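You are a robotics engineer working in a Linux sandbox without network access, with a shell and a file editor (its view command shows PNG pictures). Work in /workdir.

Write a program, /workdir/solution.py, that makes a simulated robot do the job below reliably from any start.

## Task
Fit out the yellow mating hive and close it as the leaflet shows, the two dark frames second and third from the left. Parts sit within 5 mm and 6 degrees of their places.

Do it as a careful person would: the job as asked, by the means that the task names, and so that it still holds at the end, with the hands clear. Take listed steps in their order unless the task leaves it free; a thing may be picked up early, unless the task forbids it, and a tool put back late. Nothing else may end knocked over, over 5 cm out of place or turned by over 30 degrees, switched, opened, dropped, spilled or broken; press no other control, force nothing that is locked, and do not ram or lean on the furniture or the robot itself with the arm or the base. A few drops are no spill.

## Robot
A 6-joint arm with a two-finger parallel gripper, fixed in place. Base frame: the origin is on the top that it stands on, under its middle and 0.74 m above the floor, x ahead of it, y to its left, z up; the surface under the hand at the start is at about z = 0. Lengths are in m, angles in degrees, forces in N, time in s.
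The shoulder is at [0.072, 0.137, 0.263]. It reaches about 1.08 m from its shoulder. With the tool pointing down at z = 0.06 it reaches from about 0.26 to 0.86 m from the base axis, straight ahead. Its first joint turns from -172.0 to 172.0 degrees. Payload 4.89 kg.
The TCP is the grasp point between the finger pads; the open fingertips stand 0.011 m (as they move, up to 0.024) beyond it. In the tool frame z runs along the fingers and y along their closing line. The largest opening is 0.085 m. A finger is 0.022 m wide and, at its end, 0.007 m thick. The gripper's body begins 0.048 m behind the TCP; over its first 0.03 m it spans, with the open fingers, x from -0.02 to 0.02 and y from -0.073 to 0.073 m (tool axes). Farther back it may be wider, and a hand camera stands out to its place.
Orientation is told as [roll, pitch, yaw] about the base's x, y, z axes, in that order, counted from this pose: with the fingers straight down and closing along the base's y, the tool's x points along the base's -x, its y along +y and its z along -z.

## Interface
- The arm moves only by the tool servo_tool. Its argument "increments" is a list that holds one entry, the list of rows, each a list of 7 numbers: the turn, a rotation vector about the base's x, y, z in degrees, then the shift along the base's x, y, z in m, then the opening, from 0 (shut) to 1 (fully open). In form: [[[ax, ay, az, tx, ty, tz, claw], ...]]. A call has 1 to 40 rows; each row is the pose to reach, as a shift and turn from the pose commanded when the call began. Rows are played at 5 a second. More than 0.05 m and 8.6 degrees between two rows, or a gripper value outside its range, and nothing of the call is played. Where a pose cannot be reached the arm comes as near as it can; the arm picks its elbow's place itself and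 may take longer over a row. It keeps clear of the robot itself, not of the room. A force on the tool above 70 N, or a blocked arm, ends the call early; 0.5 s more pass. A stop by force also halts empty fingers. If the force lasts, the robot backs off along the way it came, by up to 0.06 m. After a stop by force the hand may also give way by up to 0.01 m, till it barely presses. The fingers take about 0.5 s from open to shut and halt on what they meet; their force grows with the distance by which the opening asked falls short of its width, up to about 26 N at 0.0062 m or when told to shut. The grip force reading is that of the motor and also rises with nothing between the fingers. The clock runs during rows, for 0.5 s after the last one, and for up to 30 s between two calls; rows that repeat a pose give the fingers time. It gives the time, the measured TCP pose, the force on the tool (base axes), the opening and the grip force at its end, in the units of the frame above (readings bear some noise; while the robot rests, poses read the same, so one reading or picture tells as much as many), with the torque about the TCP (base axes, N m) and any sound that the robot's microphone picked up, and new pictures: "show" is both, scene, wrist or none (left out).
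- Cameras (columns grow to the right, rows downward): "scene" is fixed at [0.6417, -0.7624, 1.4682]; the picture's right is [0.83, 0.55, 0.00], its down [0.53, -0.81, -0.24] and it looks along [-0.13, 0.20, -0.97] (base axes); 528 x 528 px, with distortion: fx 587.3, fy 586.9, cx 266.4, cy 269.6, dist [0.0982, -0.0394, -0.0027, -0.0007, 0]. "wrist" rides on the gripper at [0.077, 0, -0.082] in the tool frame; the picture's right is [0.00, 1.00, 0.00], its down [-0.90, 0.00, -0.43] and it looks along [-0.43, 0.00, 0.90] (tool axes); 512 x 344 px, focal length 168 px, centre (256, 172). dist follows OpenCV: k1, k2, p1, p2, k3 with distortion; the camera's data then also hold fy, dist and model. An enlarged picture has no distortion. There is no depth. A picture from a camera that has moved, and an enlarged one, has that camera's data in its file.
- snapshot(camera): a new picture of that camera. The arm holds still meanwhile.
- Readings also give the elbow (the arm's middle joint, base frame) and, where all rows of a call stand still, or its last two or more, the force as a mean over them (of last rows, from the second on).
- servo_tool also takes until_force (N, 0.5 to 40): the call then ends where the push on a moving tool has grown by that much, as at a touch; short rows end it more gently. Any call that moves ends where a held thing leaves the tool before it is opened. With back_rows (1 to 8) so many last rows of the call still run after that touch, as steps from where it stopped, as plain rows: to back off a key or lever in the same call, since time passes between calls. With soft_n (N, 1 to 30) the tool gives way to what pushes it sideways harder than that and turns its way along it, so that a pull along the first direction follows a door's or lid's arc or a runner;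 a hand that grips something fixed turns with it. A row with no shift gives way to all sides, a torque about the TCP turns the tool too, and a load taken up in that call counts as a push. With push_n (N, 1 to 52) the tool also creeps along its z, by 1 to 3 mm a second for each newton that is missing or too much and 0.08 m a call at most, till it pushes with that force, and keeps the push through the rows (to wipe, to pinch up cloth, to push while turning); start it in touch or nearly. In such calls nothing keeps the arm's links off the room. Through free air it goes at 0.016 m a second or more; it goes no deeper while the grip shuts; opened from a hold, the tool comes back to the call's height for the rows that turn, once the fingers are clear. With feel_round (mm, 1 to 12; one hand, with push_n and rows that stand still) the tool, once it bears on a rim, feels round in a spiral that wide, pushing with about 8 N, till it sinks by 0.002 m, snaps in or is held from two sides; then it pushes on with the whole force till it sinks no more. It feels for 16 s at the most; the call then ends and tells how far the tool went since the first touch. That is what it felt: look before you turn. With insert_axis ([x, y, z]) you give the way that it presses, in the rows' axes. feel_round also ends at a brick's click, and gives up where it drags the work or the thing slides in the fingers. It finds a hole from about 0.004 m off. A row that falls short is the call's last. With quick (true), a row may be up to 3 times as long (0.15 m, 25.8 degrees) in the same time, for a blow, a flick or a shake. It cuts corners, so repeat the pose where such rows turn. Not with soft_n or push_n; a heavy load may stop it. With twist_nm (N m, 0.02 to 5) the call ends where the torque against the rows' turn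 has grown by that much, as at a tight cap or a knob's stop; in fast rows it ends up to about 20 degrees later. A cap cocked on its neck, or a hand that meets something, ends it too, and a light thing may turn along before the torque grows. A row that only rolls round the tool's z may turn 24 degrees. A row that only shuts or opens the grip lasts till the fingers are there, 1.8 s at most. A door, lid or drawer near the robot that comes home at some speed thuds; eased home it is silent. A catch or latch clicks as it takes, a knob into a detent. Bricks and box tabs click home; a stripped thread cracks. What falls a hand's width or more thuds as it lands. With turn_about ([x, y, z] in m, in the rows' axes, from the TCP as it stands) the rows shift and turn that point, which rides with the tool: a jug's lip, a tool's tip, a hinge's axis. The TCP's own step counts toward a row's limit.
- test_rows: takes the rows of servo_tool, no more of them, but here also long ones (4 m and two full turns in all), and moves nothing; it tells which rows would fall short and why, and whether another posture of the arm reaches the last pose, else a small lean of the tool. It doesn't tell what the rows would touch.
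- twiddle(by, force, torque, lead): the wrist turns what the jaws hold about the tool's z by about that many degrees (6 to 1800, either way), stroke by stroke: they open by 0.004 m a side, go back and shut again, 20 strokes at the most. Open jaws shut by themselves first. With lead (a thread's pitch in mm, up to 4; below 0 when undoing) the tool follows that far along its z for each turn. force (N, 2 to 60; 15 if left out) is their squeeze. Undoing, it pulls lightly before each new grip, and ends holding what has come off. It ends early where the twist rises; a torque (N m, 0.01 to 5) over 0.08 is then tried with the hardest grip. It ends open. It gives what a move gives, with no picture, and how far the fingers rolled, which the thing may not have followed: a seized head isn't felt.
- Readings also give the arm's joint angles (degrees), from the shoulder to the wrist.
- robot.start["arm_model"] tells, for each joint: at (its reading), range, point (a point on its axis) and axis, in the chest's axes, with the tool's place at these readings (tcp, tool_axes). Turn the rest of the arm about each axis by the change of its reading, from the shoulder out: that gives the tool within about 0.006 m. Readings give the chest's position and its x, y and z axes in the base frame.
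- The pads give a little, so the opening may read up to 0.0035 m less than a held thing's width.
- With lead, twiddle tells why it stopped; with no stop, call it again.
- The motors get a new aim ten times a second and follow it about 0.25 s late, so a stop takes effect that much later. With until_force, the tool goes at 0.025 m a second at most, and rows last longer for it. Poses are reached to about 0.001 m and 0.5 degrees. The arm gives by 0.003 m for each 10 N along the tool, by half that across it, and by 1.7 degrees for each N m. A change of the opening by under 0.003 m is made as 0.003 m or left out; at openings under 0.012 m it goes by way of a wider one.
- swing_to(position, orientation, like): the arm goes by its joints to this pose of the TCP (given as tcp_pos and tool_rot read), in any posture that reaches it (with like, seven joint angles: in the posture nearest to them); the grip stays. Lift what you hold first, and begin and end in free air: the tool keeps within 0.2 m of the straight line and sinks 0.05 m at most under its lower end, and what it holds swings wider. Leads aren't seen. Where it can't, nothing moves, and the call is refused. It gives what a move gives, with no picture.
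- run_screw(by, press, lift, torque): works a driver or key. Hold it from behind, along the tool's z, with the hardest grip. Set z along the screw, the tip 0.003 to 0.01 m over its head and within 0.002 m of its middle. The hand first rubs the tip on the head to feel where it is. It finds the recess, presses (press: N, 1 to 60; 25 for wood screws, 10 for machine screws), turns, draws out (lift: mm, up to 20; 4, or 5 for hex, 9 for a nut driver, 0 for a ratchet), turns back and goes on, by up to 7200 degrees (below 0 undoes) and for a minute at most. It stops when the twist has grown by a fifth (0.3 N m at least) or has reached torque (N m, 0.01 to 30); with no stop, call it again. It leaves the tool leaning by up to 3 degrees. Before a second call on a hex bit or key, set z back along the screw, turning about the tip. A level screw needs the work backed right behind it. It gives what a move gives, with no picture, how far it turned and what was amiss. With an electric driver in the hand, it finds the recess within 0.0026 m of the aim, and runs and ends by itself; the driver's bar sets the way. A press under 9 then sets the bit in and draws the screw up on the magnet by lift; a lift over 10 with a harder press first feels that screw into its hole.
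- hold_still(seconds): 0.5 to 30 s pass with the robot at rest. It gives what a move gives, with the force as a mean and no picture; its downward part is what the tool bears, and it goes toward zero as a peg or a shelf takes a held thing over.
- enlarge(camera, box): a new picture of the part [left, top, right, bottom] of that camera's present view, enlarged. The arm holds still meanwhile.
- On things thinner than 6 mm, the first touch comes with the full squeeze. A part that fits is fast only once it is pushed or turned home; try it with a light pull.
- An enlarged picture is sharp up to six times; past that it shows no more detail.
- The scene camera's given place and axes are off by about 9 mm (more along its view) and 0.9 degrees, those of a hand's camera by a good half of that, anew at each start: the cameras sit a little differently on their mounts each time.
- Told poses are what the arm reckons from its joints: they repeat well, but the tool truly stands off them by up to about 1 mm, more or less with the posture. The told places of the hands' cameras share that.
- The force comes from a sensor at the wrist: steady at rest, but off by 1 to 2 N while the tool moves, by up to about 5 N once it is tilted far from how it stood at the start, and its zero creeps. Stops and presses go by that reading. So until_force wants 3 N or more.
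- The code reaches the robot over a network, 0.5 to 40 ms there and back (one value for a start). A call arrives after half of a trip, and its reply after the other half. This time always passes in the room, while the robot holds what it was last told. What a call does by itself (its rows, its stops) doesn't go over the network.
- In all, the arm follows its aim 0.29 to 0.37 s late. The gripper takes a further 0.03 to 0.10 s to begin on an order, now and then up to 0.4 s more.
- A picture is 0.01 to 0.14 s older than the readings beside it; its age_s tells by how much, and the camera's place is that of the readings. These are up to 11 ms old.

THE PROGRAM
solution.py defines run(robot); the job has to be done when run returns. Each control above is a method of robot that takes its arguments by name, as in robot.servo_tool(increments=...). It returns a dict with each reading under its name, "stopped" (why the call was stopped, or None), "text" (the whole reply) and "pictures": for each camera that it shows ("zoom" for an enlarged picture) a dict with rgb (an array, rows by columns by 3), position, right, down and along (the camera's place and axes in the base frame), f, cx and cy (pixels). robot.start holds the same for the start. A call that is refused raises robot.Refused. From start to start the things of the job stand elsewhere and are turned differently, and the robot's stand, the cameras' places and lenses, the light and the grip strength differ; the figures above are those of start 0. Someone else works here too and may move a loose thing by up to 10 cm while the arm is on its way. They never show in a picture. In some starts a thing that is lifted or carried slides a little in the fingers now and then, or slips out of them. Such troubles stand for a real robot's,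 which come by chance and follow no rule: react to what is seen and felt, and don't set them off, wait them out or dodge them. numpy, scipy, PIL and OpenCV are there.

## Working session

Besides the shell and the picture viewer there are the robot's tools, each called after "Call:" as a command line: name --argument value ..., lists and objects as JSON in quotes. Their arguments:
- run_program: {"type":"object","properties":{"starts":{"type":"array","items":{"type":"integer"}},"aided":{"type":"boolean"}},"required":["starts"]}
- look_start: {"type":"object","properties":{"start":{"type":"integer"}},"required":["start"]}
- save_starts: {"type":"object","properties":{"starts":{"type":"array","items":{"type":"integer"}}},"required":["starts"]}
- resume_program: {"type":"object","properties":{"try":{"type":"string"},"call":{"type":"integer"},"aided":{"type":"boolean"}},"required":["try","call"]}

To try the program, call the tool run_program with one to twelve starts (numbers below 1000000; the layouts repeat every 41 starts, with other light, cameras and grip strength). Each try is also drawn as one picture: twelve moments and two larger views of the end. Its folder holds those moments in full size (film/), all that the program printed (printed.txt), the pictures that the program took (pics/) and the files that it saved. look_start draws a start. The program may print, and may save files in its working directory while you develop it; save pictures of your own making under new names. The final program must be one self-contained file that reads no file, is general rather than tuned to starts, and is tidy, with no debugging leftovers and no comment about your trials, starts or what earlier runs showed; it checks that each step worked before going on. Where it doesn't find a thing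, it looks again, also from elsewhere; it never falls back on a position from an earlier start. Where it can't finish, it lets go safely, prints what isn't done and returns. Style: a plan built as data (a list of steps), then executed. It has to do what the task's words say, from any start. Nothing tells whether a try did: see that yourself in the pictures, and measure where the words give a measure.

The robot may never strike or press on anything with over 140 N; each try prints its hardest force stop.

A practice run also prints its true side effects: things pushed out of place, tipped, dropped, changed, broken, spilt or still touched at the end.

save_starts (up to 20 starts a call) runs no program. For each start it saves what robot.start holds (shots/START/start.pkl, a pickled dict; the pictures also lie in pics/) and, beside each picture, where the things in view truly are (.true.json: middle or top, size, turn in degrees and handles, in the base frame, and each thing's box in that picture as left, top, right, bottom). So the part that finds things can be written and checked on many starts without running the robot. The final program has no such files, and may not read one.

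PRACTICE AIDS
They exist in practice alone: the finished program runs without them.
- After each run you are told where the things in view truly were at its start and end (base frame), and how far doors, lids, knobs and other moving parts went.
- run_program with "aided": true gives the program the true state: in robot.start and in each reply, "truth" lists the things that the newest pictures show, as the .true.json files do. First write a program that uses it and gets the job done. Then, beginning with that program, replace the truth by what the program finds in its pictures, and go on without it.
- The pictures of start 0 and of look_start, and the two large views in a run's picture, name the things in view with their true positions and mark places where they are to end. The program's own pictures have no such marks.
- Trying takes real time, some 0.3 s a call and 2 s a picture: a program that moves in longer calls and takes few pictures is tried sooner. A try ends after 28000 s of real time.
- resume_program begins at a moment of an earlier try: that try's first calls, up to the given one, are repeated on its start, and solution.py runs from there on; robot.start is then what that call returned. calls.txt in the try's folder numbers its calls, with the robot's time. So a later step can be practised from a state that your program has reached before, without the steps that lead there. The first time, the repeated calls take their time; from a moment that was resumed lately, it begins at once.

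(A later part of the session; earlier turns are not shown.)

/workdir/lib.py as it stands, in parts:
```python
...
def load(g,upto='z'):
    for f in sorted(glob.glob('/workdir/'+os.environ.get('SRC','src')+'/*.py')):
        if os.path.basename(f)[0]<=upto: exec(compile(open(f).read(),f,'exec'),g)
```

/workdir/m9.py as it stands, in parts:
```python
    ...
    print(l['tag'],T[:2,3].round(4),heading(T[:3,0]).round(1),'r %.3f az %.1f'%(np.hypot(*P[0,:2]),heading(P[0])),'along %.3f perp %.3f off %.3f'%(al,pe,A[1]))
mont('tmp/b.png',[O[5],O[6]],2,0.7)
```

```bash
cd /workdir && cat src/g_arm.py src/h_bench.py
```

```text
# ---------------------------------------------------------------- the arm

HUB = np.array([0.06, 0.0, 0.263])
UPPER_ARM, FOREARM, SIDE_STEP, WRIST_STEP, TOOL_LENGTH = 0.425, 0.392, 0.134, 0.1, 0.242
JOINT_LIMITS = np.array([(-165, 165), (-28, 105), (16, 158), (-55, 260), (20, 160), (-170, 170)]).T
POST_TURN = -95  # beyond this turn of the base, the arm comes near the post on its stand
POST_STOP = 139  # at this turn of the base, the post is in the way of the shoulder itself
FELL_SHORT = "out of reach"
DOWN = turn("y", 180)
CAMERA_IN_TOOL = shift(0.077, 0, -0.082) @ turn("y", -25.5) @ turn("z", 90)


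def arm_frames(joints):
    """The frames of the shoulder, elbow, wrist, wrist centre and tool."""
    shoulder = shift(*HUB) @ turn("z", joints[0])
    elbow = shoulder @ turn("y", joints[1]) @ shift(z=UPPER_ARM)
    wrist = elbow @ turn("y", joints[2]) @ shift(z=FOREARM) @ turn("y", -joints[3])
    centre = wrist @ shift(WRIST_STEP, SIDE_STEP)
    tool = centre @ turn("x", 90 - joints[4]) @ turn("z", -joints[5]) @ DOWN @ shift(z=TOOL_LENGTH)
    return shoulder, elbow, wrist, centre, tool


def tool_pose(joints):
    return arm_frames(joints)[-1]


def joints_for(tool):
    """The joint angles that give this pose of the tool, or None."""
    centre = tool[:3, 3] - TOOL_LENGTH * tool[:3, 2] - HUB
    radius = np.hypot(*centre[:2])
    if radius < SIDE_STEP + 0.05:
        return None
    base = heading(centre) - np.degrees(np.arcsin(SIDE_STEP / radius))
    axes = turn("z", -base) @ tool @ DOWN
    pitch, lean, roll = np.arctan2(axes[0, 2], axes[2, 2]), -np.arcsin(axes[1, 2]), np.arctan2(axes[1, 0], axes[1, 1])
    out = np.sqrt(radius ** 2 - SIDE_STEP ** 2) - WRIST_STEP * np.cos(pitch)
    up = centre[2] + WRIST_STEP * np.sin(pitch)
    bend = np.arccos(np.clip((out ** 2 + up ** 2 - UPPER_ARM ** 2 - FOREARM ** 2) / (2 * UPPER_ARM * FOREARM), -1, 1))
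    lift = np.arctan2(out, up) - np.arctan2(FOREARM * np.sin(bend), UPPER_ARM + FOREARM * np.cos(bend))
    joints = np.array([base, *np.degrees([lift, bend, lift + bend - pitch, np.pi / 2 - lean, -roll])])
    return joints if ((joints > JOINT_LIMITS[0]) & (joints < JOINT_LIMITS[1])).all() else None


def limbs(joints):
    """The arm as capsules (end, end, radius): shoulder, upper arm, elbow, forearm (two) and wrist (three)."""
    shoulder, elbow, wrist, centre, tool = arm_frames(joints)
    forearm = elbow @ turn("y", joints[2])
    ends = [(shoulder, (0, 0.06, 0), shoulder, (0, 0.158, 0), 0.064),
            (shoulder, (0, 0.138, 0), elbow, (0, 0.138, 0), 0.062),
            (elbow, (0, 0.138, 0), elbow, (0, 0.007, 0), 0.082),
            (elbow, (0, 0.007, 0), wrist, (0, 0.007, 0), 0.05),
            (forearm, (0, 0.007, FOREARM - 0.1), forearm, (0, 0.007, FOREARM - 0.035), 0.074),
            (wrist, (0, -0.035, 0), wrist, (0, 0.15, 0), 0.048),
            (centre, (-0.12, 0, 0), centre, (0.02, 0, 0), 0.05),
            (tool, (0, 0, -0.27), tool, (0, 0, -0.17), 0.05)]
    return [(apply(a, at_a), apply(b, at_b), radius) for a, at_a, b, at_b, radius in ends]


def upright(joints):
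    """Joint angles with the same turn of base and wrist, and the hand high over the table."""
    return np.array([joints[0], 0, 80, 80, 90, joints[5]])


def raised(joints, carried, height):
    """Joint angles at which the hand and its load are at least that high: straight up, where the arm reaches."""
    tool = tool_pose(joints)
    lack = max(0.0, height - min(lowest(shape, tool @ pose) for shape, pose in carried))
    above = joints_for(shift(z=lack) @ tool)
    if above is not None and np.abs(above - joints).max() < 60:
        return above
    return joints - np.array([0, 1, 0, 1, 0, 0]) * np.degrees(lack / np.hypot(*(tool[:2, 3] - HUB[:2])))


def climb(joints, carried, height):
    return [joints] + [raised(joints, carried, level) for level in np.arange(height, 0, -0.04)[::-1]]


def capsule_gap(points, start, end, radius):
    run = end - start
    along = np.clip((points - start) @ run / (run @ run), 0, 1)
    return np.sqrt(((points - start - along[:, None] * run) ** 2).sum(1).min()) - radius


class Room:
    """The (shape, pose) bodies that are to be kept clear of, with the table and the robot's stand."""

    ENOUGH = 0.03

    def __init__(self, bodies):
        self.bodies, self.sweeps = list(bodies) + FIXTURES, {}
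        self.wires = [apply(pose, shape.wire) for shape, pose in self.bodies]
        self.lows, self.highs = (np.array([end(wire, axis=0) for wire in self.wires]) for end in (np.min, np.max))

    def near(self, points, reach):
        return np.flatnonzero(((points.min(0) - reach < self.highs) & (points.max(0) + reach > self.lows)).all(1))

    def gap_to(self, shape, pose, enough=ENOUGH, table=True):
        corners = apply(pose, shape.corners)
        gaps = [gap(shape, pose, *self.bodies[i], enough) for i in self.near(corners, enough)]
        return min(gaps + [enough] + [corners[:, 2].min()] * table)

    def gap_to_arm(self, joints, carried=()):
        """The clearance of the limbs beyond the shoulder from the bodies, each other and what the wrist carries."""
        tool, capsules = tool_pose(joints), limbs(joints)
        least = min(self.ENOUGH, capsule_gap(np.linspace(*capsules[-2][:2], 8), *capsules[1]) - 0.057)
        for number, (start, end, radius) in enumerate(capsules[1:]):
            wires = [self.wires[i] for i in self.near(np.array([start, end]), radius + self.ENOUGH)
                     if number > 0 or self.bodies[i][0] is not STAND]
            wires += [apply(tool @ pose, shape.wire[::3]) for shape, pose in carried if number in (0, 2)]
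            gaps = [capsule_gap(wire, start, end, radius) for wire in wires]
            least = min(least, min(start[2], end[2]) - radius, *gaps)
        return least

    def gap_to_shoulder(self, base):
        if base not in self.sweeps:
            shoulder = limbs([base, 0, 90, 90, 90, 0])[0]
            self.sweeps[base] = min([self.ENOUGH] + [capsule_gap(wire, *shoulder) for wire in self.wires[:-1]])
        return self.sweeps[base]

    def lets_turn(self, start, goal):
        """Whether the base can turn from one angle to the other without its shoulder sweeping anything."""
        least = min(-0.007, self.gap_to_shoulder(round(start)) - 0.0005)
        bases = np.linspace(start, goal, int(abs(goal - start) / 4) + 2)
        return all(self.gap_to_shoulder(round(base)) > least for base in bases)

    def clearance(self, joints, carried):
        """The clearance of the whole robot; that of the big limbs counts threefold."""
        tool = tool_pose(joints)
        return min(3 * self.gap_to_arm(joints, carried), *(self.gap_to(shape, tool @ pose) for shape, pose in carried))

    def route(self, start, goal, carried):
        """Joint angles to pass through on a free way from start to goal, or None. Long ways pass over the parts."""
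        short = np.linalg.norm((tool_pose(start) - tool_pose(goal))[:3, 3]) < 0.06
        halves = [[climb(end, carried, height) for end in (start, goal)]
                  for height in (0.0, 0.125, 0.15, 0.19, 0.24, 0.31) if height or short]
        halves += [[climb(end, carried, height) + [upright(end)] for end in (start, goal)] for height in (0.0, 0.15)]
        if min(start[0], goal[0]) < POST_TURN:
            halves += [[half + [[max(half[-1][0], POST_TURN), *half[-1][1:]]] for half in pair] for pair in halves]
        ways = [up + down[::-1] for up, down in halves]
        at_ends = min(self.clearance(end, carried) for end in (start, goal))
        for margin in (min(0.02, at_ends - 0.003), min(0.008, at_ends - 0.005)):
            for way in ways if self.lets_turn(start[0], goal[0]) else ():
                legs = [np.linspace(a, b, int(np.ceil(np.abs(b - a).max() / 3)) + 1)[1:]
                        for a, b in itertools.pairwise(np.array(way))]
                steps = np.vstack([start, *legs])
                if all(self.clearance(joints, carried) > margin for joints in steps):
                    return steps
        return None


class Arm:
    """Moves the robot and keeps its latest readings."""

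    def __init__(self, robot):
        self.robot, self.opening = robot, FULL_OPENING
        self.note(robot.start)

    def call(self, control, **arguments):
        try:
            return getattr(self.robot, control)(**arguments)
        except self.robot.Refused as refusal:
            raise Trouble(f"the robot refused a call ({refusal})") from refusal

    def note(self, reply):
        self.reply, self.width = reply, reply["grip_width"]
        self.pose = shift(*reply["tcp_pos"])
        self.pose[:3, :3] = Rotation.from_euler("xyz", reply["tool_rot"], degrees=True).as_matrix() @ DOWN[:3, :3]
        self.joints = np.delete(reply["joint angles"], 2)
        return reply.get("stopped")

    def play(self, poses, **guards):
        """Pass through the poses, one a row. Tells why the robot stopped on the way, if it did."""
        origin, rows = self.pose, []
        for number, pose in enumerate(poses, 1):
            rows.append([*rotation_between(origin, pose), *(pose - origin)[:3, 3], self.opening / FULL_OPENING])
            if len(rows) == 40 or np.linalg.norm(rows[-1][:3]) > 150 or number == len(poses):
                stopped = self.note(self.call("servo_tool", increments=[np.array(rows).tolist()], **guards))
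                if stopped:
                    return stopped
                if FELL_SHORT in self.reply["text"] and np.linalg.norm((self.pose - pose)[:3, 3]) > 0.003:
                    return FELL_SHORT
                origin, rows = pose, []
        return None

    def follow(self, poses, speed, **guards):
        """Go along a chain of poses, easing in and out."""
        poses = [self.pose] + list(poses)
        lengths = [max(np.linalg.norm((b - a)[:3, 3]), np.linalg.norm(rotation_between(a, b)) / 200, 1e-6)
                   for a, b in zip(poses, poses[1:])]
        marks = np.concatenate([[0], np.cumsum(lengths)])
        count = int(marks[-1] / (speed * 0.2)) + (3 if speed > 0.03 else 1)
        paces = np.minimum(np.minimum(np.arange(1, count + 1), np.arange(count, 0, -1)), 3 if speed > 0.03 else 1)
        at = np.minimum(marks[-1] * np.cumsum(paces) / paces.sum(), marks[-1])
        rows = np.tile(np.eye(4), (count, 1, 1))
        rows[:, :3, :3] = Slerp(marks, Rotation.from_matrix(np.array(poses)[:, :3, :3]))(at).as_matrix()
        rows[:, :3, 3] = np.column_stack([np.interp(at, marks, np.array(poses)[:, axis, 3]) for axis in range(3)])
        return self.play([*rows, rows[-1]], **guards)

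    def move(self, pose, speed=0.08, **guards):
        return self.follow([pose], speed, **guards)

    def swing(self, steps, speed=0.17):
        """Pass through these joint angles. Tells whether the arm reached them all."""
        stopped = self.follow([tool_pose(joints) for joints in steps[1:]] or [self.pose], speed)
        if stopped not in (None, FELL_SHORT):
            raise Trouble(f"the arm was stopped on its way ({stopped})")
        return not stopped

    def set_fingers(self, opening):
        self.opening = float(np.clip(opening, 0, FULL_OPENING))
        return self.play([self.pose] * 3)

    def change_posture(self, goal):
        """Go to these joint angles in short swings, which unlike rows can pass from one posture to another."""
        for joints in np.linspace(self.joints, goal, 6)[1:]:
            pose = tool_pose(joints)
            orientation = Rotation.from_matrix((pose @ DOWN)[:3, :3]).as_euler("xyz", degrees=True)
            if self.note(self.call("swing_to", position=pose[:3, 3].tolist(), orientation=orientation.tolist(),
                                   like=np.insert(joints, 2, 0).tolist())):
                break
        if np.abs(self.joints - goal).max() > 10:
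            raise Trouble("the arm did not come into its working posture")

    def face_table(self):
        """If the arm reaches over backwards, stand it up and turn its base round. The tool keeps its orientation."""
        base, lift, bend, tip, lean, roll = self.joints
        if base > POST_STOP:
            raise Trouble("the arm's shoulder stands behind the post and cannot turn past it")
        if abs(base) > 90:
            forward = np.clip(base, -85, 85)
            for to_base, to_lift, to_bend in ((base, -45, 50), (forward, -45, 50), (forward, 0, 80)):
                to_tip = tip + to_lift - lift + to_bend - bend
                self.change_posture([to_base, to_lift, to_bend, to_tip, lean, roll + to_base - base])


# ---------------------------------------------------------------- getting about and taking pictures

class Bench:
    """The robot at its table, and what it knows of the things there."""

    def __init__(self, robot):
        self.arm, self.camera = Arm(robot), Camera(robot.start["pictures"]["wrist"])
        self.things = [Thing(name) for name, kind in KINDS.items() for _ in range(kind.count)]
        self.hive, self.leaflet = self.first("hive"), self.first("leaflet")
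        self.load, self.load_pose, self.load_width = None, None, None
        self.leaflet_home, self.wide_views, self.called = None, [], []

    def first(self, name):
        return next(thing for thing in self.things if thing.name == name)

    def known(self):
        return [thing for thing in self.things if thing.pose is not None]

    def loose(self):
        """The parts that are still to go into the hive."""
        return [thing for thing in self.known() if thing.seat is None and thing.name not in FURNISHINGS]

    def riders(self, thing):
        """What moves with a thing: with the hive, the parts that are seated in it."""
        return [other for other in self.things if thing is self.hive and other.seat is not None]

    def settle(self, thing, pose):
        thing.pose = pose
        for rider in self.riders(thing):
            rider.pose = pose @ rider.seat

    def due(self):
        """The parts that the plan has called for and that are not seated, in its order."""
        return [thing for thing in self.called if thing.seat is None]

    def seat(self, thing):
        """Count a part as sitting level on its spot from now on."""
        found = inverse(thing.spot.goal) @ nearest_twin(thing, thing.pose, thing.spot.goal)
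        thing.pose = thing.spot.goal @ shift(*found[:2, 3]) @ turn("z", heading(found[:3, 0]))
        thing.seat = inverse(self.hive.pose) @ thing.pose
        self.redraw_hive()

    def unseat(self, things):
        for thing in things:
            thing.seat = None
        self.redraw_hive()

    def redraw_hive(self):
        self.hive.looks = joined([(HIVE, np.eye(4))] + [(rider.shape, rider.seat) for rider in self.riders(self.hive)])

    def bodies(self, *without):
        return [(thing.shape, thing.pose) for thing in self.known() if thing is not self.load and thing not in without]

    def carried(self):
        """The hand and its load, in the tool's frame."""
        if self.load is None:
            return [(hand(self.arm.opening), np.eye(4))]
        return [(hand(max(self.arm.width, 0)), np.eye(4)), (self.load.shape, self.load_pose)]

    def travel(self, joints):
        """Go to these joint angles if there is a free way."""
        steps = Room(self.bodies()).route(self.arm.joints, joints, self.carried())
        return steps is not None and self.arm.swing(steps, 0.13 if self.load else 0.2)

    def sight_of(self, points, tool):
        """The share of the points that the camera sees past the hand and its load, in this pose of the tool."""
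        eye = tool @ CAMERA_IN_TOOL
        local = apply(inverse(eye), points)
        framed = (np.abs(local[:, :2]) * self.camera.focal < local[:, 2:] * self.camera.size / 2).all(1)
        return (framed & unhidden(points, eye[:3, 3], [(shape, tool @ pose) for shape, pose in self.carried()])).mean()

    def picture(self, points=None):
        """A picture from where the hand is, enlarged on the points as far as they fit in."""
        size, zoom = self.camera.size, 1
        if points is not None:
            local = apply(inverse(self.arm.pose @ CAMERA_IN_TOOL @ twist(self.camera.correction)), points)
            pixels = size / 2 + self.camera.focal * local[:, :2] / local[:, 2:].clip(0.01)
            low, high = pixels.min(0).clip(0, size), pixels.max(0).clip(0, size)
            zoom = min(5, (size / (high - low + 16)).min())
        if zoom < 1.15:
            picture = self.arm.call("snapshot", camera="wrist")["pictures"]["wrist"]
        else:
            corner = ((low + high - size / zoom) / 2).clip(0, size - size / zoom)
            frame = [int(value) for value in (*corner, *(corner + size / zoom))]
            picture = self.arm.call("enlarge", camera="wrist", box=frame)["pictures"]["zoom"]
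        robot = FIXTURES + [(UPPER_LIMB, arm_frames(self.arm.joints)[1])]
        return View(picture, self.camera, [(shape, self.arm.pose @ pose) for shape, pose in self.carried()] + robot)

    def overlook(self, reach, height, target):
        """A wide picture of the target from high up, taken without turning the arm's base."""
        centre = shift(*apply(shift(*HUB) @ turn("z", self.arm.joints[0]), (reach, SIDE_STEP, height)))
        options = []
        for yaw, pitch in itertools.product(range(0, 360, 15), range(-40, 51, 10)):
            tool = centre @ turn("z", yaw) @ turn("y", pitch) @ DOWN @ shift(z=TOOL_LENGTH)
            joints, eye = joints_for(tool), tool @ CAMERA_IN_TOOL @ turn("x", 15)
            if joints is not None and joints[1] < 30:
                miss = angle_between(eye[:3, 2], target - eye[:3, 3])
                options.append((miss + 0.03 * np.abs(joints - self.arm.joints).max(), joints))
        self.arm.swing(np.linspace(self.arm.joints, min(options, key=lambda option: option[0])[1], 60), 0.2)
        return self.picture()

    def look_at(self, points, count, subject=(), earlier=()):
        """Pictures of the points from as different sides as can be reached."""
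        centre = (points.min(0) + points.max(0)) / 2
        nearest = 0.22 + 0.7 * np.linalg.norm(points - centre, axis=1).max()
        probes = centre + 0.4 * (points[::max(1, len(points) // 8)] - centre)
        others, room, options = self.bodies(*subject), Room(self.bodies()), []
        for azimuth, lean, far in itertools.product(range(0, 360, 30), (15, 33), (1, 1.4, 1.9)):
            stand = shift(*centre) @ turn("z", azimuth) @ turn("x", 180 + lean) @ shift(z=-nearest * far)
            hidden = 1 - unhidden(probes, stand[:3, 3], others).mean()
            for roll in range(0, 360, 45):
                eye = stand @ turn("z", roll) @ turn("x", -10)
                joints = joints_for(eye @ inverse(CAMERA_IN_TOOL))
                if joints is not None:
                    slant = angle_between(tool_pose(joints)[:3, 2], -UP)
                    options.append((0.8 * far + 3 * hidden + max(0, slant - 30) / 30, eye, joints))
        views = []
        for _ in range(count):
            eyes = [view.pose for view in [*earlier, *views]]

            def cost(option):
                alike = sum(1.5 * np.exp(-(angle_between(option[1][:3, 3] - centre, eye[:3, 3] - centre) / 35) ** 2)
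                            + 0.6 * np.exp(-(angle_between(option[1][:3, 1], eye[:3, 1]) / 60) ** 2) for eye in eyes)
                return option[0] + alike + np.abs((option[2] - self.arm.joints) * [2, 1, 1, 1, 1, 1]).max() / 300

            free = (joints for _, _, joints in sorted(options, key=cost)
                    if room.clearance(joints, self.carried()) > 0.025 and room.lets_turn(self.arm.joints[0], joints[0]))
            if any(self.travel(joints) for joints in itertools.islice(free, 12)):
                views.append(self.picture(points))
        return views
```

```bash
cd /workdir && python - <<'E'
import cv2,numpy as np,glob,json
def sheet(ns,out,r='070_start20749',w=4):
    ims=[]
    for n in ns:
        f=glob.glob(f'runs/{r}/pics/{n:03d}_*.png')[0]
        im=cv2.imread(f); h,wd=im.shape[:2]; s=min(448/wd,320/h)
        im=cv2.resize(im,None,fx=s,fy=s,interpolation=cv2.INTER_AREA); c=np.zeros((320,448,3),np.uint8); c[:im.shape[0],:im.shape[1]]=im
        j=json.load(open(f[:-3]+'json'))
        cv2.putText(c,f'{n} '+str(np.round(j['position'],3)),(4,16),0,0.5,(255,0,255),2); ims.append(c)
    while len(ims)%w: ims.append(np.zeros_like(ims[0]))
    cv2.imwrite(out,np.vstack([np.hstack(ims[i:i+w]) for i in range(0,len(ims),w)]))
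sheet([317,321,324,330,333,335,338,340,342,344,347,354,357,359,361,363,400,402,404,414,417],'tmp/b.png')
E
```

```text
(no output)
```

View /workdir/tmp/b.png

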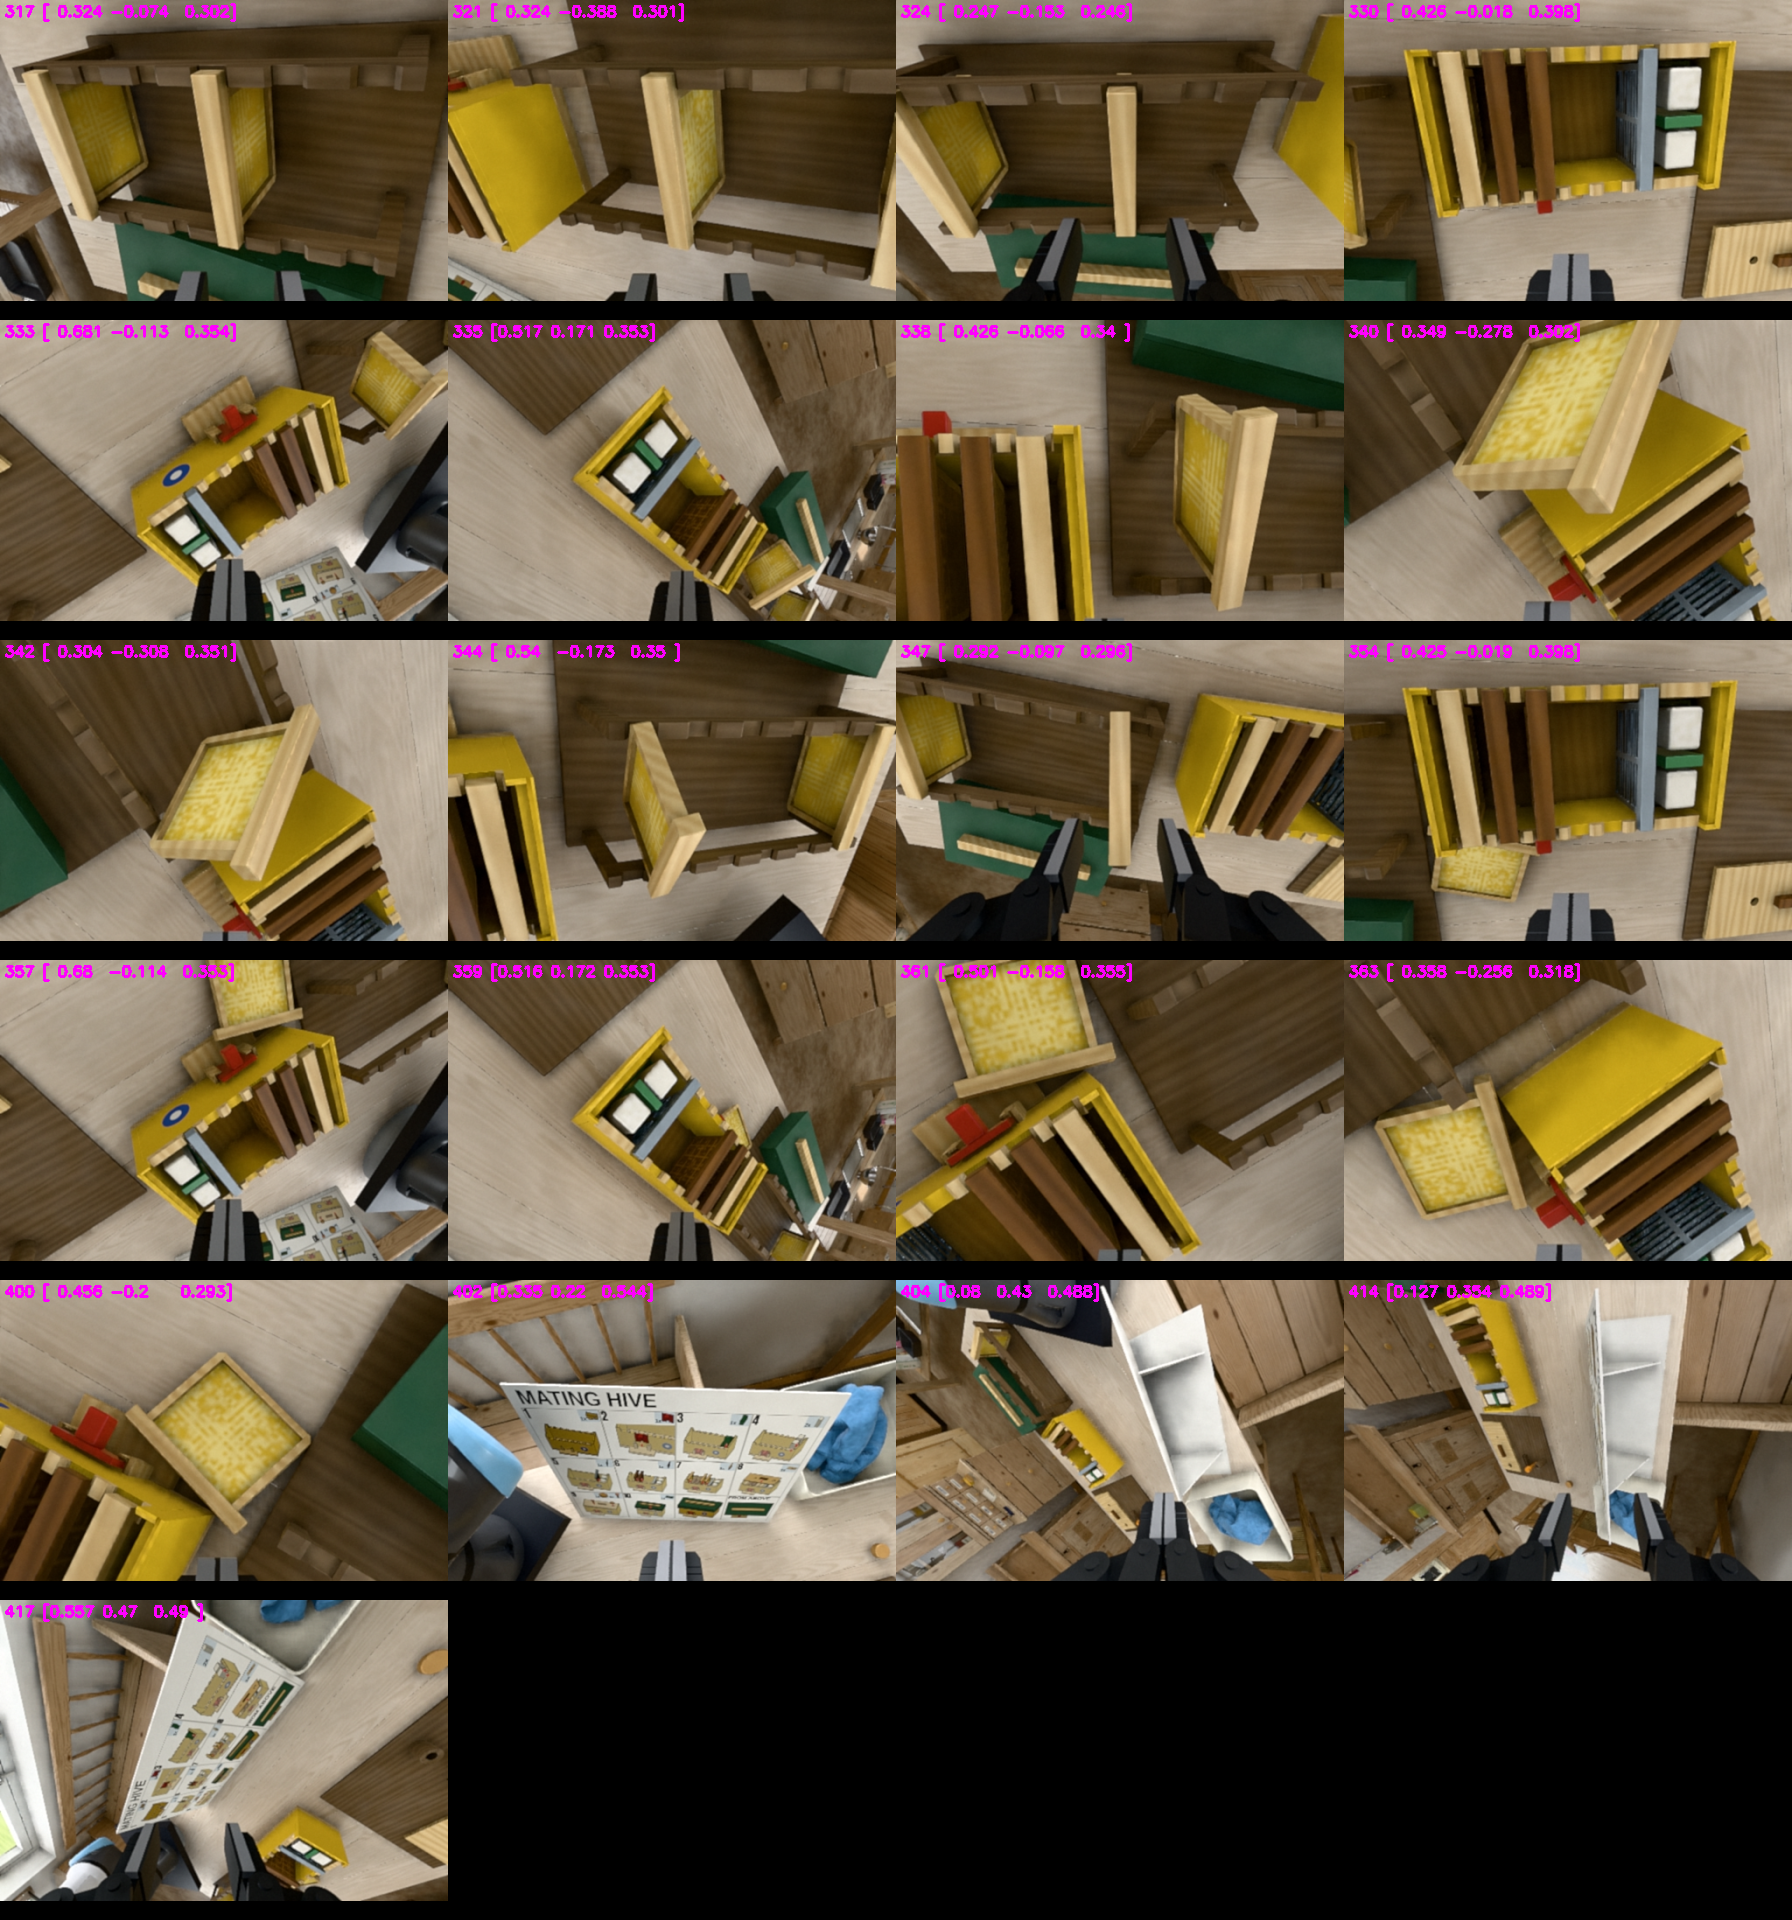

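```bash
cd /workdir && cat src/i_things.py src/j_find.py
```

```text
# ---------------------------------------------------------------- the things, and where to hold them

Grip = namedtuple("Grip", "pose width cost")
LEANS = (0, -12, 12, -22, 22, -32, 32)
ALL_ROUND = tuple(range(-180, 180, 15))


def grips(point, across, width, depths, leans=LEANS, cost=0.0, slant=0):
    """Grips that close along the heading `across`, with the fingertips `depths` past the point (mm).

    The tool leans about its closing line; the first of the depths costs least.
    """
    frame = shift(*np.multiply(point, MM)) @ turn("z", across - 90) @ turn("x", slant) @ DOWN
    return [Grip(frame @ turn("y", lean) @ shift(z=depth * MM - fingertip(width * MM)) @ turn("z", side), width * MM,
                 cost + 0.6 * rank)
            for (rank, depth), lean, side in itertools.product(enumerate(depths), leans, (0, 180))]


def rescue_grips(points, axis, width, depths):
    """Grips from all round that close along an axis, for a part that has fallen over."""
    return [grip for point in points
            for grip in grips(point, 90 * (axis != "x"), width, depths, ALL_ROUND, 1.5, 90 * (axis == "z"))]


def round_grips(top, width, depths):
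    return ([grip for across in range(0, 180, 15) for grip in grips((0, 0, top), across, width, depths)]
            + rescue_grips([(0, 0, top - 7), (0, 0, top - 12)], "x", width, (6, 1)))


def frame_grips(top, bar, body):
    """Grips on the top bar, best where the camera sees the frame's foot; if it lies flat, on the rim or a lug."""
    on_bar = [grip._replace(cost=grip.cost + (grip.pose[2, 0] > -0.15)) for y in (0, -25, 25)
              for grip in grips((0, y, top), 0, bar, (11, 8, 6), cost=abs(y) / 20)]
    on_rim = (rescue_grips([(0, y, top - 6) for y in (-50, 0, 50)], "x", bar, (6,))
              + rescue_grips([(0, -44, 40), (0, 44, 40), (0, -44, 4), (0, 0, 4), (0, 44, 4)], "x", body, (6,)))
    on_lug = [grip._replace(pose=shift(z=(top - 6) * MM) @ turn("y", side) @ grip.pose)
              for side in (-90, 90) for y in (-63, 63)
              for grip in grips((0, y, bar / 2), 0, 12, (bar - 3, bar - 6), (0, -15, 15, -30, 30), cost=1.0)]
    return on_bar + on_rim + on_lug


def turns_about(point, *turns):
    centre = shift(*np.multiply(point, MM))
    return tuple(centre @ one @ inverse(centre) for one in turns)


CROWN_GRIPS = (grips((2, 0, 22), 90, 16, (12, 10, 8), LEANS + (-42, 42))
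               + grips((10, 0, 22), 0, 60, (12, 10, 8), LEANS + (-42, 42), cost=1.0))
SLIDE_GRIPS = (grips((0, -18, 43), 0, 15, (6, 3), range(-100, 101, 10))
               + [grip for z in (40, 47, 28) for grip in grips((0, -2.4, z), 0, 50, (7, 4), ALL_ROUND, cost=0.5)]
               + rescue_grips([(x, -2.4, z) for x in (-20, 20) for z in (8, 44)], "y", 4.8, (5,))
               + rescue_grips([(x, -2.4, 25) for x in (-17, 17)], "z", 50, (5,)))
FEEDER_GRIPS = (grips((0, 0, 96), 90, 10, (22, 14)) + rescue_grips([(0, 0, 82)], "y", 10, (10, 4))
                + rescue_grips([(0, y, 45) for y in (-35, 0, 35)], "x", 41, (10,)))
CANDY_GRIPS = grips((0, 0, 89.7), 0, 28.4, (9, 7)) + [
    grip for axis, width in (("x", 28.4), ("y", 33.4))
    for grip in rescue_grips([(0, 0, z) for z in (80, 68, 45, 22, 10)], axis, width, (5, 0))]
CAGE_GRIPS = round_grips(58, 22, (11, 9)) + rescue_grips([(0, 0, 10), (0, 0, 26)], "x", 12, (4,))
UPRIGHT, ON_SIDE, ON_FACE = (np.eye(4),), (turn("y", 90),), (turn("x", 90),)
BACK_TO_FRONT = (turn("z", 180),)
FRAME_MIRRORS, EXCLUDER_MIRRORS = (turns_about((0, 0, z), *(turn("x", 90 * k) for k in (1, 2, 3))) for z in (44, 47))
SLIDE_MIRRORS = turns_about((0, -2.4, 25), *(turn("y", 90 * k) @ turn("z", 180 * (k // 4)) for k in range(1, 8)))
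CANDY_FLIP, = turns_about((0, 0, 44.85), turn("x", 180))
HIVE_LIFT = 0.001
FURNISHINGS = ("hive", "basin", "leaflet", "parts board", "frame rack")
TAKERS = ("feeder", "crown board")
HANGING = ("excluder", "pale frame", "dark frame")

# turns: in how many positions about its upright axis it is alike; plain: the quality of a good match;
# near: the thing it is first looked for by; floor: the height it is likely to rest at;
# mirrors: turns that it looks much the same after; lying: how it can be laid down; attitudes: how it may be found.
Kind = namedtuple("Kind", "shape count turns plain near floor grips mirrors lying attitudes",
                  defaults=((), (), UPRIGHT, UPRIGHT))
KINDS = {
    "hive": Kind(HIVE, 1, 1, 0.36, None, HIVE_LIFT, (), BACK_TO_FRONT),
    "leaflet": Kind(LEAFLET, 1, 1, 0.48, None, 0.0, grips((0, 54.7, 264.6), 90, 3.3, (30,), (0, -20, 20), slant=-30),
                    BACK_TO_FRONT),
    "basin": Kind(BASIN, 1, 2, 0.35, None, 0.0),
    "roof": Kind(ROOF, 1, 2, 0.6, None, 0.008, grips((0, 0, 62), 90, 18, (13, 11, 9))),
    "crown board": Kind(CROWN, 1, 1, 0.55, None, 0.008, CROWN_GRIPS, BACK_TO_FRONT),
    "parts board": Kind(TRAY, 1, 1, 0.45, "crown board", 0.0, (), BACK_TO_FRONT),
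    "feeder": Kind(FEEDER, 1, 2, 0.58, "parts board", 0.008, FEEDER_GRIPS, (), ON_SIDE),
    "candy block": Kind(CANDY, 2, 2, 0.62, "parts board", 0.006, CANDY_GRIPS, (turn("z", 90),), ON_SIDE + ON_FACE),
    "queen cage": Kind(CAGE, 1, 12, 0.54, "parts board", 0.006, CAGE_GRIPS,
                       turns_about((0, 0, 29), turn("x", 180)), ON_FACE),
    "entrance slide": Kind(SLIDE, 1, 1, 0.6, "parts board", 0.006, SLIDE_GRIPS, SLIDE_MIRRORS,
                           (turn("x", 56), turn("x", -90)), tuple(turn("x", tilt) for tilt in (0, 30, 55, -90, 180))),
    "cork": Kind(CORK, 1, 12, 0.6, "parts board", 0.006, round_grips(21, 32, (12, 10, 7)),
                 turns_about((0, 0, 13.5), turn("x", 180)), ON_FACE),
    "excluder": Kind(EXCLUDER, 1, 2, 0.52, "roof", 0.010, frame_grips(94, 12, 3), EXCLUDER_MIRRORS, ON_SIDE),
    "frame rack": Kind(RACK, 1, 1, 0.35, "excluder", 0.0),
    "pale frame": Kind(PALE_FRAME, 3, 2, 0.44, "frame rack", 0.016, frame_grips(88, 16, 12), FRAME_MIRRORS, ON_SIDE),
    "dark frame": Kind(DARK_FRAME, 2, 2, 0.32, "frame rack", 0.016, frame_grips(88, 16, 12), FRAME_MIRRORS, ON_SIDE),
}


class Thing:
    """One thing on the table. Its pose is None while it is not found; once seated it rides with the hive."""

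    def __init__(self, name):
        self.name, self.kind, self.shape = name, KINDS[name], KINDS[name].shape
        self.looks, self.tried_grips = self.shape, []
        self.pose = self.home = self.seat = self.spot = self.doubted = None

    @property
    def middle(self):
        return apply(self.pose, self.shape.middle)

    def corners(self, margin=0.0):
        """The corners of a box round the thing."""
        return apply(self.pose, list(itertools.product(*zip(self.shape.low - margin, self.shape.high + margin))))

    def levelled(self, pose):
        """The pose set upright, about the top bar if it hangs by one."""
        hinge = self.shape.cores[0] if self.name in HANGING else self.shape.middle
        return shift(*apply(pose, hinge)) @ turn("z", heading(pose[:3, 0])) @ shift(*-hinge)

    def twins(self, pose):
        return [pose @ turn("z", 360 * k / self.kind.turns) for k in range(self.kind.turns)]

    def error(self, pose):
        """How far it is from a pose: a distance and an angle."""
        turned = min(np.linalg.norm(rotation_between(self.pose, twin)) for twin in self.twins(pose))
        angle = angle_between(self.pose[:3, 2], pose[:3, 2]) if self.kind.turns > 2 else turned
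        return np.linalg.norm(self.middle - apply(pose, self.shape.middle)), angle

    def is_at(self, pose, tolerance):
        """Whether it is within so many mm and degrees of a pose."""
        distance, angle = self.error(pose)
        return distance < tolerance * MM and angle < tolerance


# ---------------------------------------------------------------- finding the things

SURE, FAIR, FAINT = 0.8, 0.55, 0.35
LEDGES = (0.04, 0.07, 0.1, 0.125)
TABLE_QUARTERS = [(0.3, 0.3, 0.1), (0.7, 0.2, 0.0), (0.7, -0.25, 0.0), (0.3, -0.3, 0.0)]


def best_of(matches):
    return max(matches, key=lambda match: match.quality, default=Match(None, 0.0))


def preferred(likely, unlikely, factor):
    """The likely match, unless the other is better by that factor."""
    return unlikely if unlikely.quality > factor * likely.quality else likely


def judge(bench, thing, pose, views, reach, level=False):
    """Fit a thing from a first guess. A good match has a quality near 1; wrong colours lower it."""
    shape = thing.looks
    others = bench.bodies(thing, *bench.riders(thing))
    if thing.name in FURNISHINGS or thing.seat is not None or len(views) < 2:
        lift, tilt = 0.3, 0.1
    elif level:
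        lift, tilt, pose = 3, 0.02, thing.levelled(pose)
    else:
        lift, tilt = 3, 10 if shape is SLIDE or angle_between(pose[:3, 2], UP) > 4 else 1.5
    match = fit(shape, pose, views, (reach / MM, reach / MM, lift, tilt, tilt, 8), reach, others)
    return Match(match.pose, match.quality / thing.kind.plain * min(1, cover(shape, match.pose, views, others) / 0.55))


def right_way_round(bench, thing, match, views):
    """The match, or the same back to front if the thing looks much alike both ways and the views favour that."""
    if thing.kind.mirrors is not BACK_TO_FRONT or bench.riders(thing):
        return match
    return preferred(match, judge(bench, thing, match.pose @ turn("z", 180), views, 0.005), 1.05)


def fallen_attitudes(thing):
    tilts = (25, 55, 90) + (-25, -55, -90) * (thing.kind.turns == 1)
    plain = [turn(axis, tilt) for axis in ("x" if thing.kind.turns > 2 else "xy") for tilt in tilts]
    askew = [turn("y", tilt) @ turn("x", spin) for tilt in (20, 42) for spin in (-90, -60, -30, 30, 60, 90)]
    return (*plain, turn("x", 180), *askew * (thing.name in HANGING))


def plausible(bench, thing, pose):
    """Whether a thing in this pose keeps out of the others, and rests on something."""
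    if thing is bench.hive:
        return True
    bodies = bench.bodies(thing)
    if any(overlap(thing.shape, pose, *body) for body in bodies if body[0] not in (TRAY, RACK, CROWN)):
        return False
    fellows = [other.middle for other in bench.known() if other.name == thing.name and other is not thing]
    if any(np.linalg.norm(apply(pose, thing.shape.middle) - middle) < 0.012 for middle in fellows):
        return False
    on_ground = -0.012 < lowest(thing.shape, pose) < thing.kind.floor + 0.015
    return on_ground or any(gap(thing.shape, pose, *body) < 0.007 for body in bodies)


def weigh(bench, thing, guess, views, reach, level=False):
    """As judge, but a pose that is not plausible counts for little."""
    pose, quality = judge(bench, thing, guess, views, reach, level)
    return Match(pose, quality if plausible(bench, thing, pose) else min(quality, 1) * 0.4)


def seek(bench, thing, views, centre, span, fallen):
    """The best match of a thing within `span` of `centre`; if `fallen`, in any attitude and on top of others too."""
    kind, filled = thing.kind, bench.riders(thing)
    attitudes = kind.attitudes + fallen_attitudes(thing) * fallen
    floors = (kind.floor if thing.seat is None else thing.pose[2, 3],) + LEDGES * (fallen and span < 0.4)
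    most = 4 + 2 * kind.count + len(attitudes) + 3 * (len(floors) - 1) + 4 * (span > 0.4)
    unexplained = [view.without(bench.bodies(thing)) for view in views] if fallen else views
    guesses = [guess for shape in [thing.looks] + [SHEET] * (thing is bench.leaflet)
               for guess in search(shape, attitudes, unexplained, centre, span, floors, most)
               if not filled or angle_between(guess[:3, 0], thing.pose[:3, 0]) < 90]
    rack = bench.first("frame rack").pose
    if thing.name in HANGING and rack is not None:
        hung = [rack @ shift(notch * MM, 0, kind.floor - rack[2, 3]) for notch in RACK_NOTCHES]
        guesses += [pose for pose in hung if np.abs(pose[:2, 3] - centre[:2]).max() < span]
    reach = np.clip(thing.shape.radius / 8, 0.006, 0.02)
    matches = sorted((weigh(bench, thing, guess, views, reach) for guess in guesses), key=lambda match: -match.quality)
    mirrors = UPRIGHT + kind.mirrors * (not filled and (fallen or kind.turns == 1))
    return best_of(matches + [weigh(bench, thing, match.pose @ mirror, views, reach)
                              for match in matches[:2 + 2 * fallen] for mirror in mirrors])


def recognise(bench, thing, views, centre=None, span=0.13, fallen=False):
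    """Find a thing in the views, where it was or within `span` of `centre`. Tells whether it was found."""
    if not views:
        return False
    half_hidden = thing.seat is not None or bench.load is not None
    fair, margin = (FAINT, 1.35) if half_hidden else (FAIR, 1.15)
    match = best_of([] if thing.pose is None else [judge(bench, thing, thing.pose, views, 0.005)])
    for anyhow in (False, True)[:1 + fallen]:
        if match.quality < SURE:
            other = seek(bench, thing, views, thing.middle if centre is None else centre, span, anyhow)
            match = preferred(match, other, margin if match.quality > fair else 1)
    if match.quality < fair:
        return False
    if not half_hidden:
        match = right_way_round(bench, thing, match, views)
    tilt = angle_between(match.pose[:3, 2], UP)
    if tilt > 8 and len(views) > 1:
        match = best_of([match] + [weigh(bench, thing, match.pose @ mirror, views, reach)
                                   for mirror in thing.kind.mirrors for reach in (0.004, 0.009)])
    if 0.3 < tilt < (40 if thing.name in HANGING else 8) and thing.shape is not SLIDE:
        match = preferred(weigh(bench, thing, match.pose, views, 0.004, level=True), match, 1.15)
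    bench.settle(thing, handiest(thing, match.pose) if tilt > 30 else match.pose)
    return True


def handiest(thing, pose):
    """Of the poses that a fallen part looks the same in, the one that its grips are laid out for."""
    if thing.kind.turns > 2:
        return pose @ turn("z", heading(pose[2, :2]) - 90)
    if thing.shape is CANDY:
        foot = (pose if thing.pose is None else thing.pose)[:3, 3]
        return min(pose, pose @ CANDY_FLIP, key=lambda twin: np.linalg.norm(twin[:3, 3] - foot) + 3 * twin[2, 3])
    return pose


def find_rack(bench, views):
    """Place the rack, which is hard to see, by the things that hang in it."""
    rack, hung = bench.first("frame rack"), [thing for thing in bench.known() if thing.name in HANGING]
    rack.pose = None
    guesses = [shift(*thing.middle[:2]) @ turn("z", heading(thing.pose[:3, 0]) + side) @ shift(-notch * MM)
               for thing in hung[:1] for side in (0, 180) for notch in RACK_NOTCHES]
    held = [sum(abs(apply(inverse(guess), thing.middle)[0]) < 0.125 for thing in hung) for guess in guesses]
    rack.pose = best_of([judge(bench, rack, guess, views, 0.003)
                         for guess, count in zip(guesses, held) if count == max(held)]).pose


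def face_board(bench):
    """The parts board looks much the same both ways round; the crown board and the feeder on it tell which it is."""
    board = bench.first("parts board")
    if board.pose is not None:
        crown, feeder = (apply(inverse(board.pose), bench.first(name).middle) for name in ("crown board", "feeder"))
        board.pose = board.pose @ turn("z", 180 * (crown[1] + feeder[0] > 0))


def spot_in_table(bench, thing, views):
    """Search the views for a thing: by its neighbour, or all over the table unless it hangs in the rack."""
    neighbour = bench.first(thing.kind.near) if thing.kind.near else None
    if thing.shape is RACK:
        find_rack(bench, views)
    elif neighbour in bench.known():
        recognise(bench, thing, views, neighbour.middle, 0.3)
    elif thing.name not in HANGING:
        recognise(bench, thing, views, (0.5, 0.0), 0.65)


def area(centre, span):
    return np.array(list(itertools.product(*((middle - span, middle + span) for middle in centre[:2]), (0, 0.1))))


def locate(bench, thing, count=2):
    """Look at a thing closely. If it is not where it was, look round there, and then all over the table."""
    subject = [thing, *bench.riders(thing)]
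    fallen = thing.name not in FURNISHINGS
    start = next((one.middle for one in (thing, bench.first(thing.kind.near or "hive")) if one.pose is not None), None)
    for centre, span, extra in ((start, 0, 0), (start, 0.14, 1), (start, 0.28, 1), ((0.55, 0.0), 0.5, 2)):
        if centre is None or (thing.pose is None and not span):
            continue
        if span:
            views = bench.look_at(area(centre, span), count + extra, subject)
            if not recognise(bench, thing, views, centre, span + 0.08, fallen):
                continue
        for _ in range(2):
            before = thing.middle
            views = bench.look_at(thing.corners(0.015), count + extra, subject)
            if not recognise(bench, thing, views, fallen=fallen and bool(span or thing.tried_grips)):
                break
            if np.linalg.norm(thing.middle - before) < 0.02:
                return views
    raise Trouble(f"the {thing.name} was not found")


def look_round(bench, thing):
    """See anew where the loose parts beside a thing are."""
    beside = [other for other in bench.loose()
              if other is not thing and np.linalg.norm(other.middle - thing.middle) < 0.16]
    if beside:
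        views = bench.look_at(np.vstack([other.corners(0.02) for other in beside]), 3, beside)
        for other in beside:
            recognise(bench, other, views, fallen=True)


def calibrate(bench, views=()):
    """Learn how the camera sits on its mount: from the open finger pads, and from views of the hive."""
    blend = bench.wide_views[0].repainted(np.median([view.rgb for view in bench.wide_views], axis=0))
    (_, tool), *blend.foreground = blend.foreground
    for reach in (0.008, 0.003):
        bench.camera.certainty = Camera.AS_MOUNTED
        fit(OPEN_PADS, tool, [blend], [0.05] * 6, reach, calibrate=True)
    if views:
        pose = shift(z=HIVE_LIFT - bench.hive.pose[2, 3]) @ bench.hive.pose
        match = fit(HIVE, pose, views, (10, 10, 0.3, 0.05, 0.05, 4), 0.006, bench.bodies(bench.hive), calibrate=True)
        bench.settle(bench.hive, match.pose)


def get_ready(bench):
    """Raise the hand, and bring the arm to the posture that joints_for plans with."""
    arm = bench.arm
    arm.face_table()
    ready = arm.pose.copy()
    ready[:3, 3] = apply(shift(*HUB) @ turn("z", arm.joints[0]), (0.42, SIDE_STEP, 0.21))
    arm.move(ready, 0.15)
    if arm.joints[4] < 0:
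        arm.change_posture(joints_for(ready))


def survey(bench):
    """Look over the table from high up. The base stays still, as its shoulder might sweep the leaflet."""
    for stations in (((0.40, 0.6), (0.58, 0.45)), ((0.5, 0.55), (0.3, 0.5))):
        for order, station in zip((1, -1), stations):
            bench.wide_views += [bench.overlook(*station, np.array(target)) for target in TABLE_QUARTERS[::order]]
        spot_things(bench)
        if bench.hive.pose is not None and bench.leaflet.pose is not None:
            return
    if bench.hive.pose is None:
        locate(bench, bench.hive)


def spot_things(bench):
    """Find in the wide views what shows in them; the frames are left for a closer look."""
    bench.camera.balance(bench.wide_views)
    calibrate(bench)
    for thing in bench.things:
        if thing.pose is None and thing.name not in ("dark frame", "pale frame"):
            spot_in_table(bench, thing, bench.wide_views)
        if thing is bench.hive and thing.pose is not None:
            calibrate(bench, bench.wide_views)


def take_stock(bench):
    """Look closely at the hive and at both boards."""
    views = bench.look_at(bench.hive.corners(0.02), 4, [bench.hive])
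    if not recognise(bench, bench.hive, views):
        views = locate(bench, bench.hive, 4)
    bench.camera.balance(views + bench.wide_views)
    calibrate(bench, views + bench.wide_views[::2])
    if bench.first("excluder").pose is None:
        find_rack(bench, locate(bench, bench.first("excluder")) + bench.wide_views)
    for names in (("crown board", "parts board", "feeder", "candy block", "queen cage", "entrance slide", "cork"),
                  ("roof", "excluder", "frame rack", "pale frame", "dark frame")):
        group = [thing for name in names for thing in bench.things if thing.name == name]
        known = [thing.corners(0.03) for thing in group if thing.pose is not None and thing.shape is not TRAY]
        views = bench.look_at(np.vstack(known), 3, group) if known else []
        for thing in group:
            if thing.pose is None or thing.shape is RACK or not recognise(bench, thing, views):
                thing.pose = None
                spot_in_table(bench, thing, views)
    for thing in bench.things:
        if thing.pose is None and thing.name not in FURNISHINGS:
            locate(bench, thing)
    find_rack(bench, views + bench.wide_views)
    face_board(bench)
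    bench.wide_views.clear()
    for thing in bench.loose():
        thing.home = thing.levelled(thing.pose)
```

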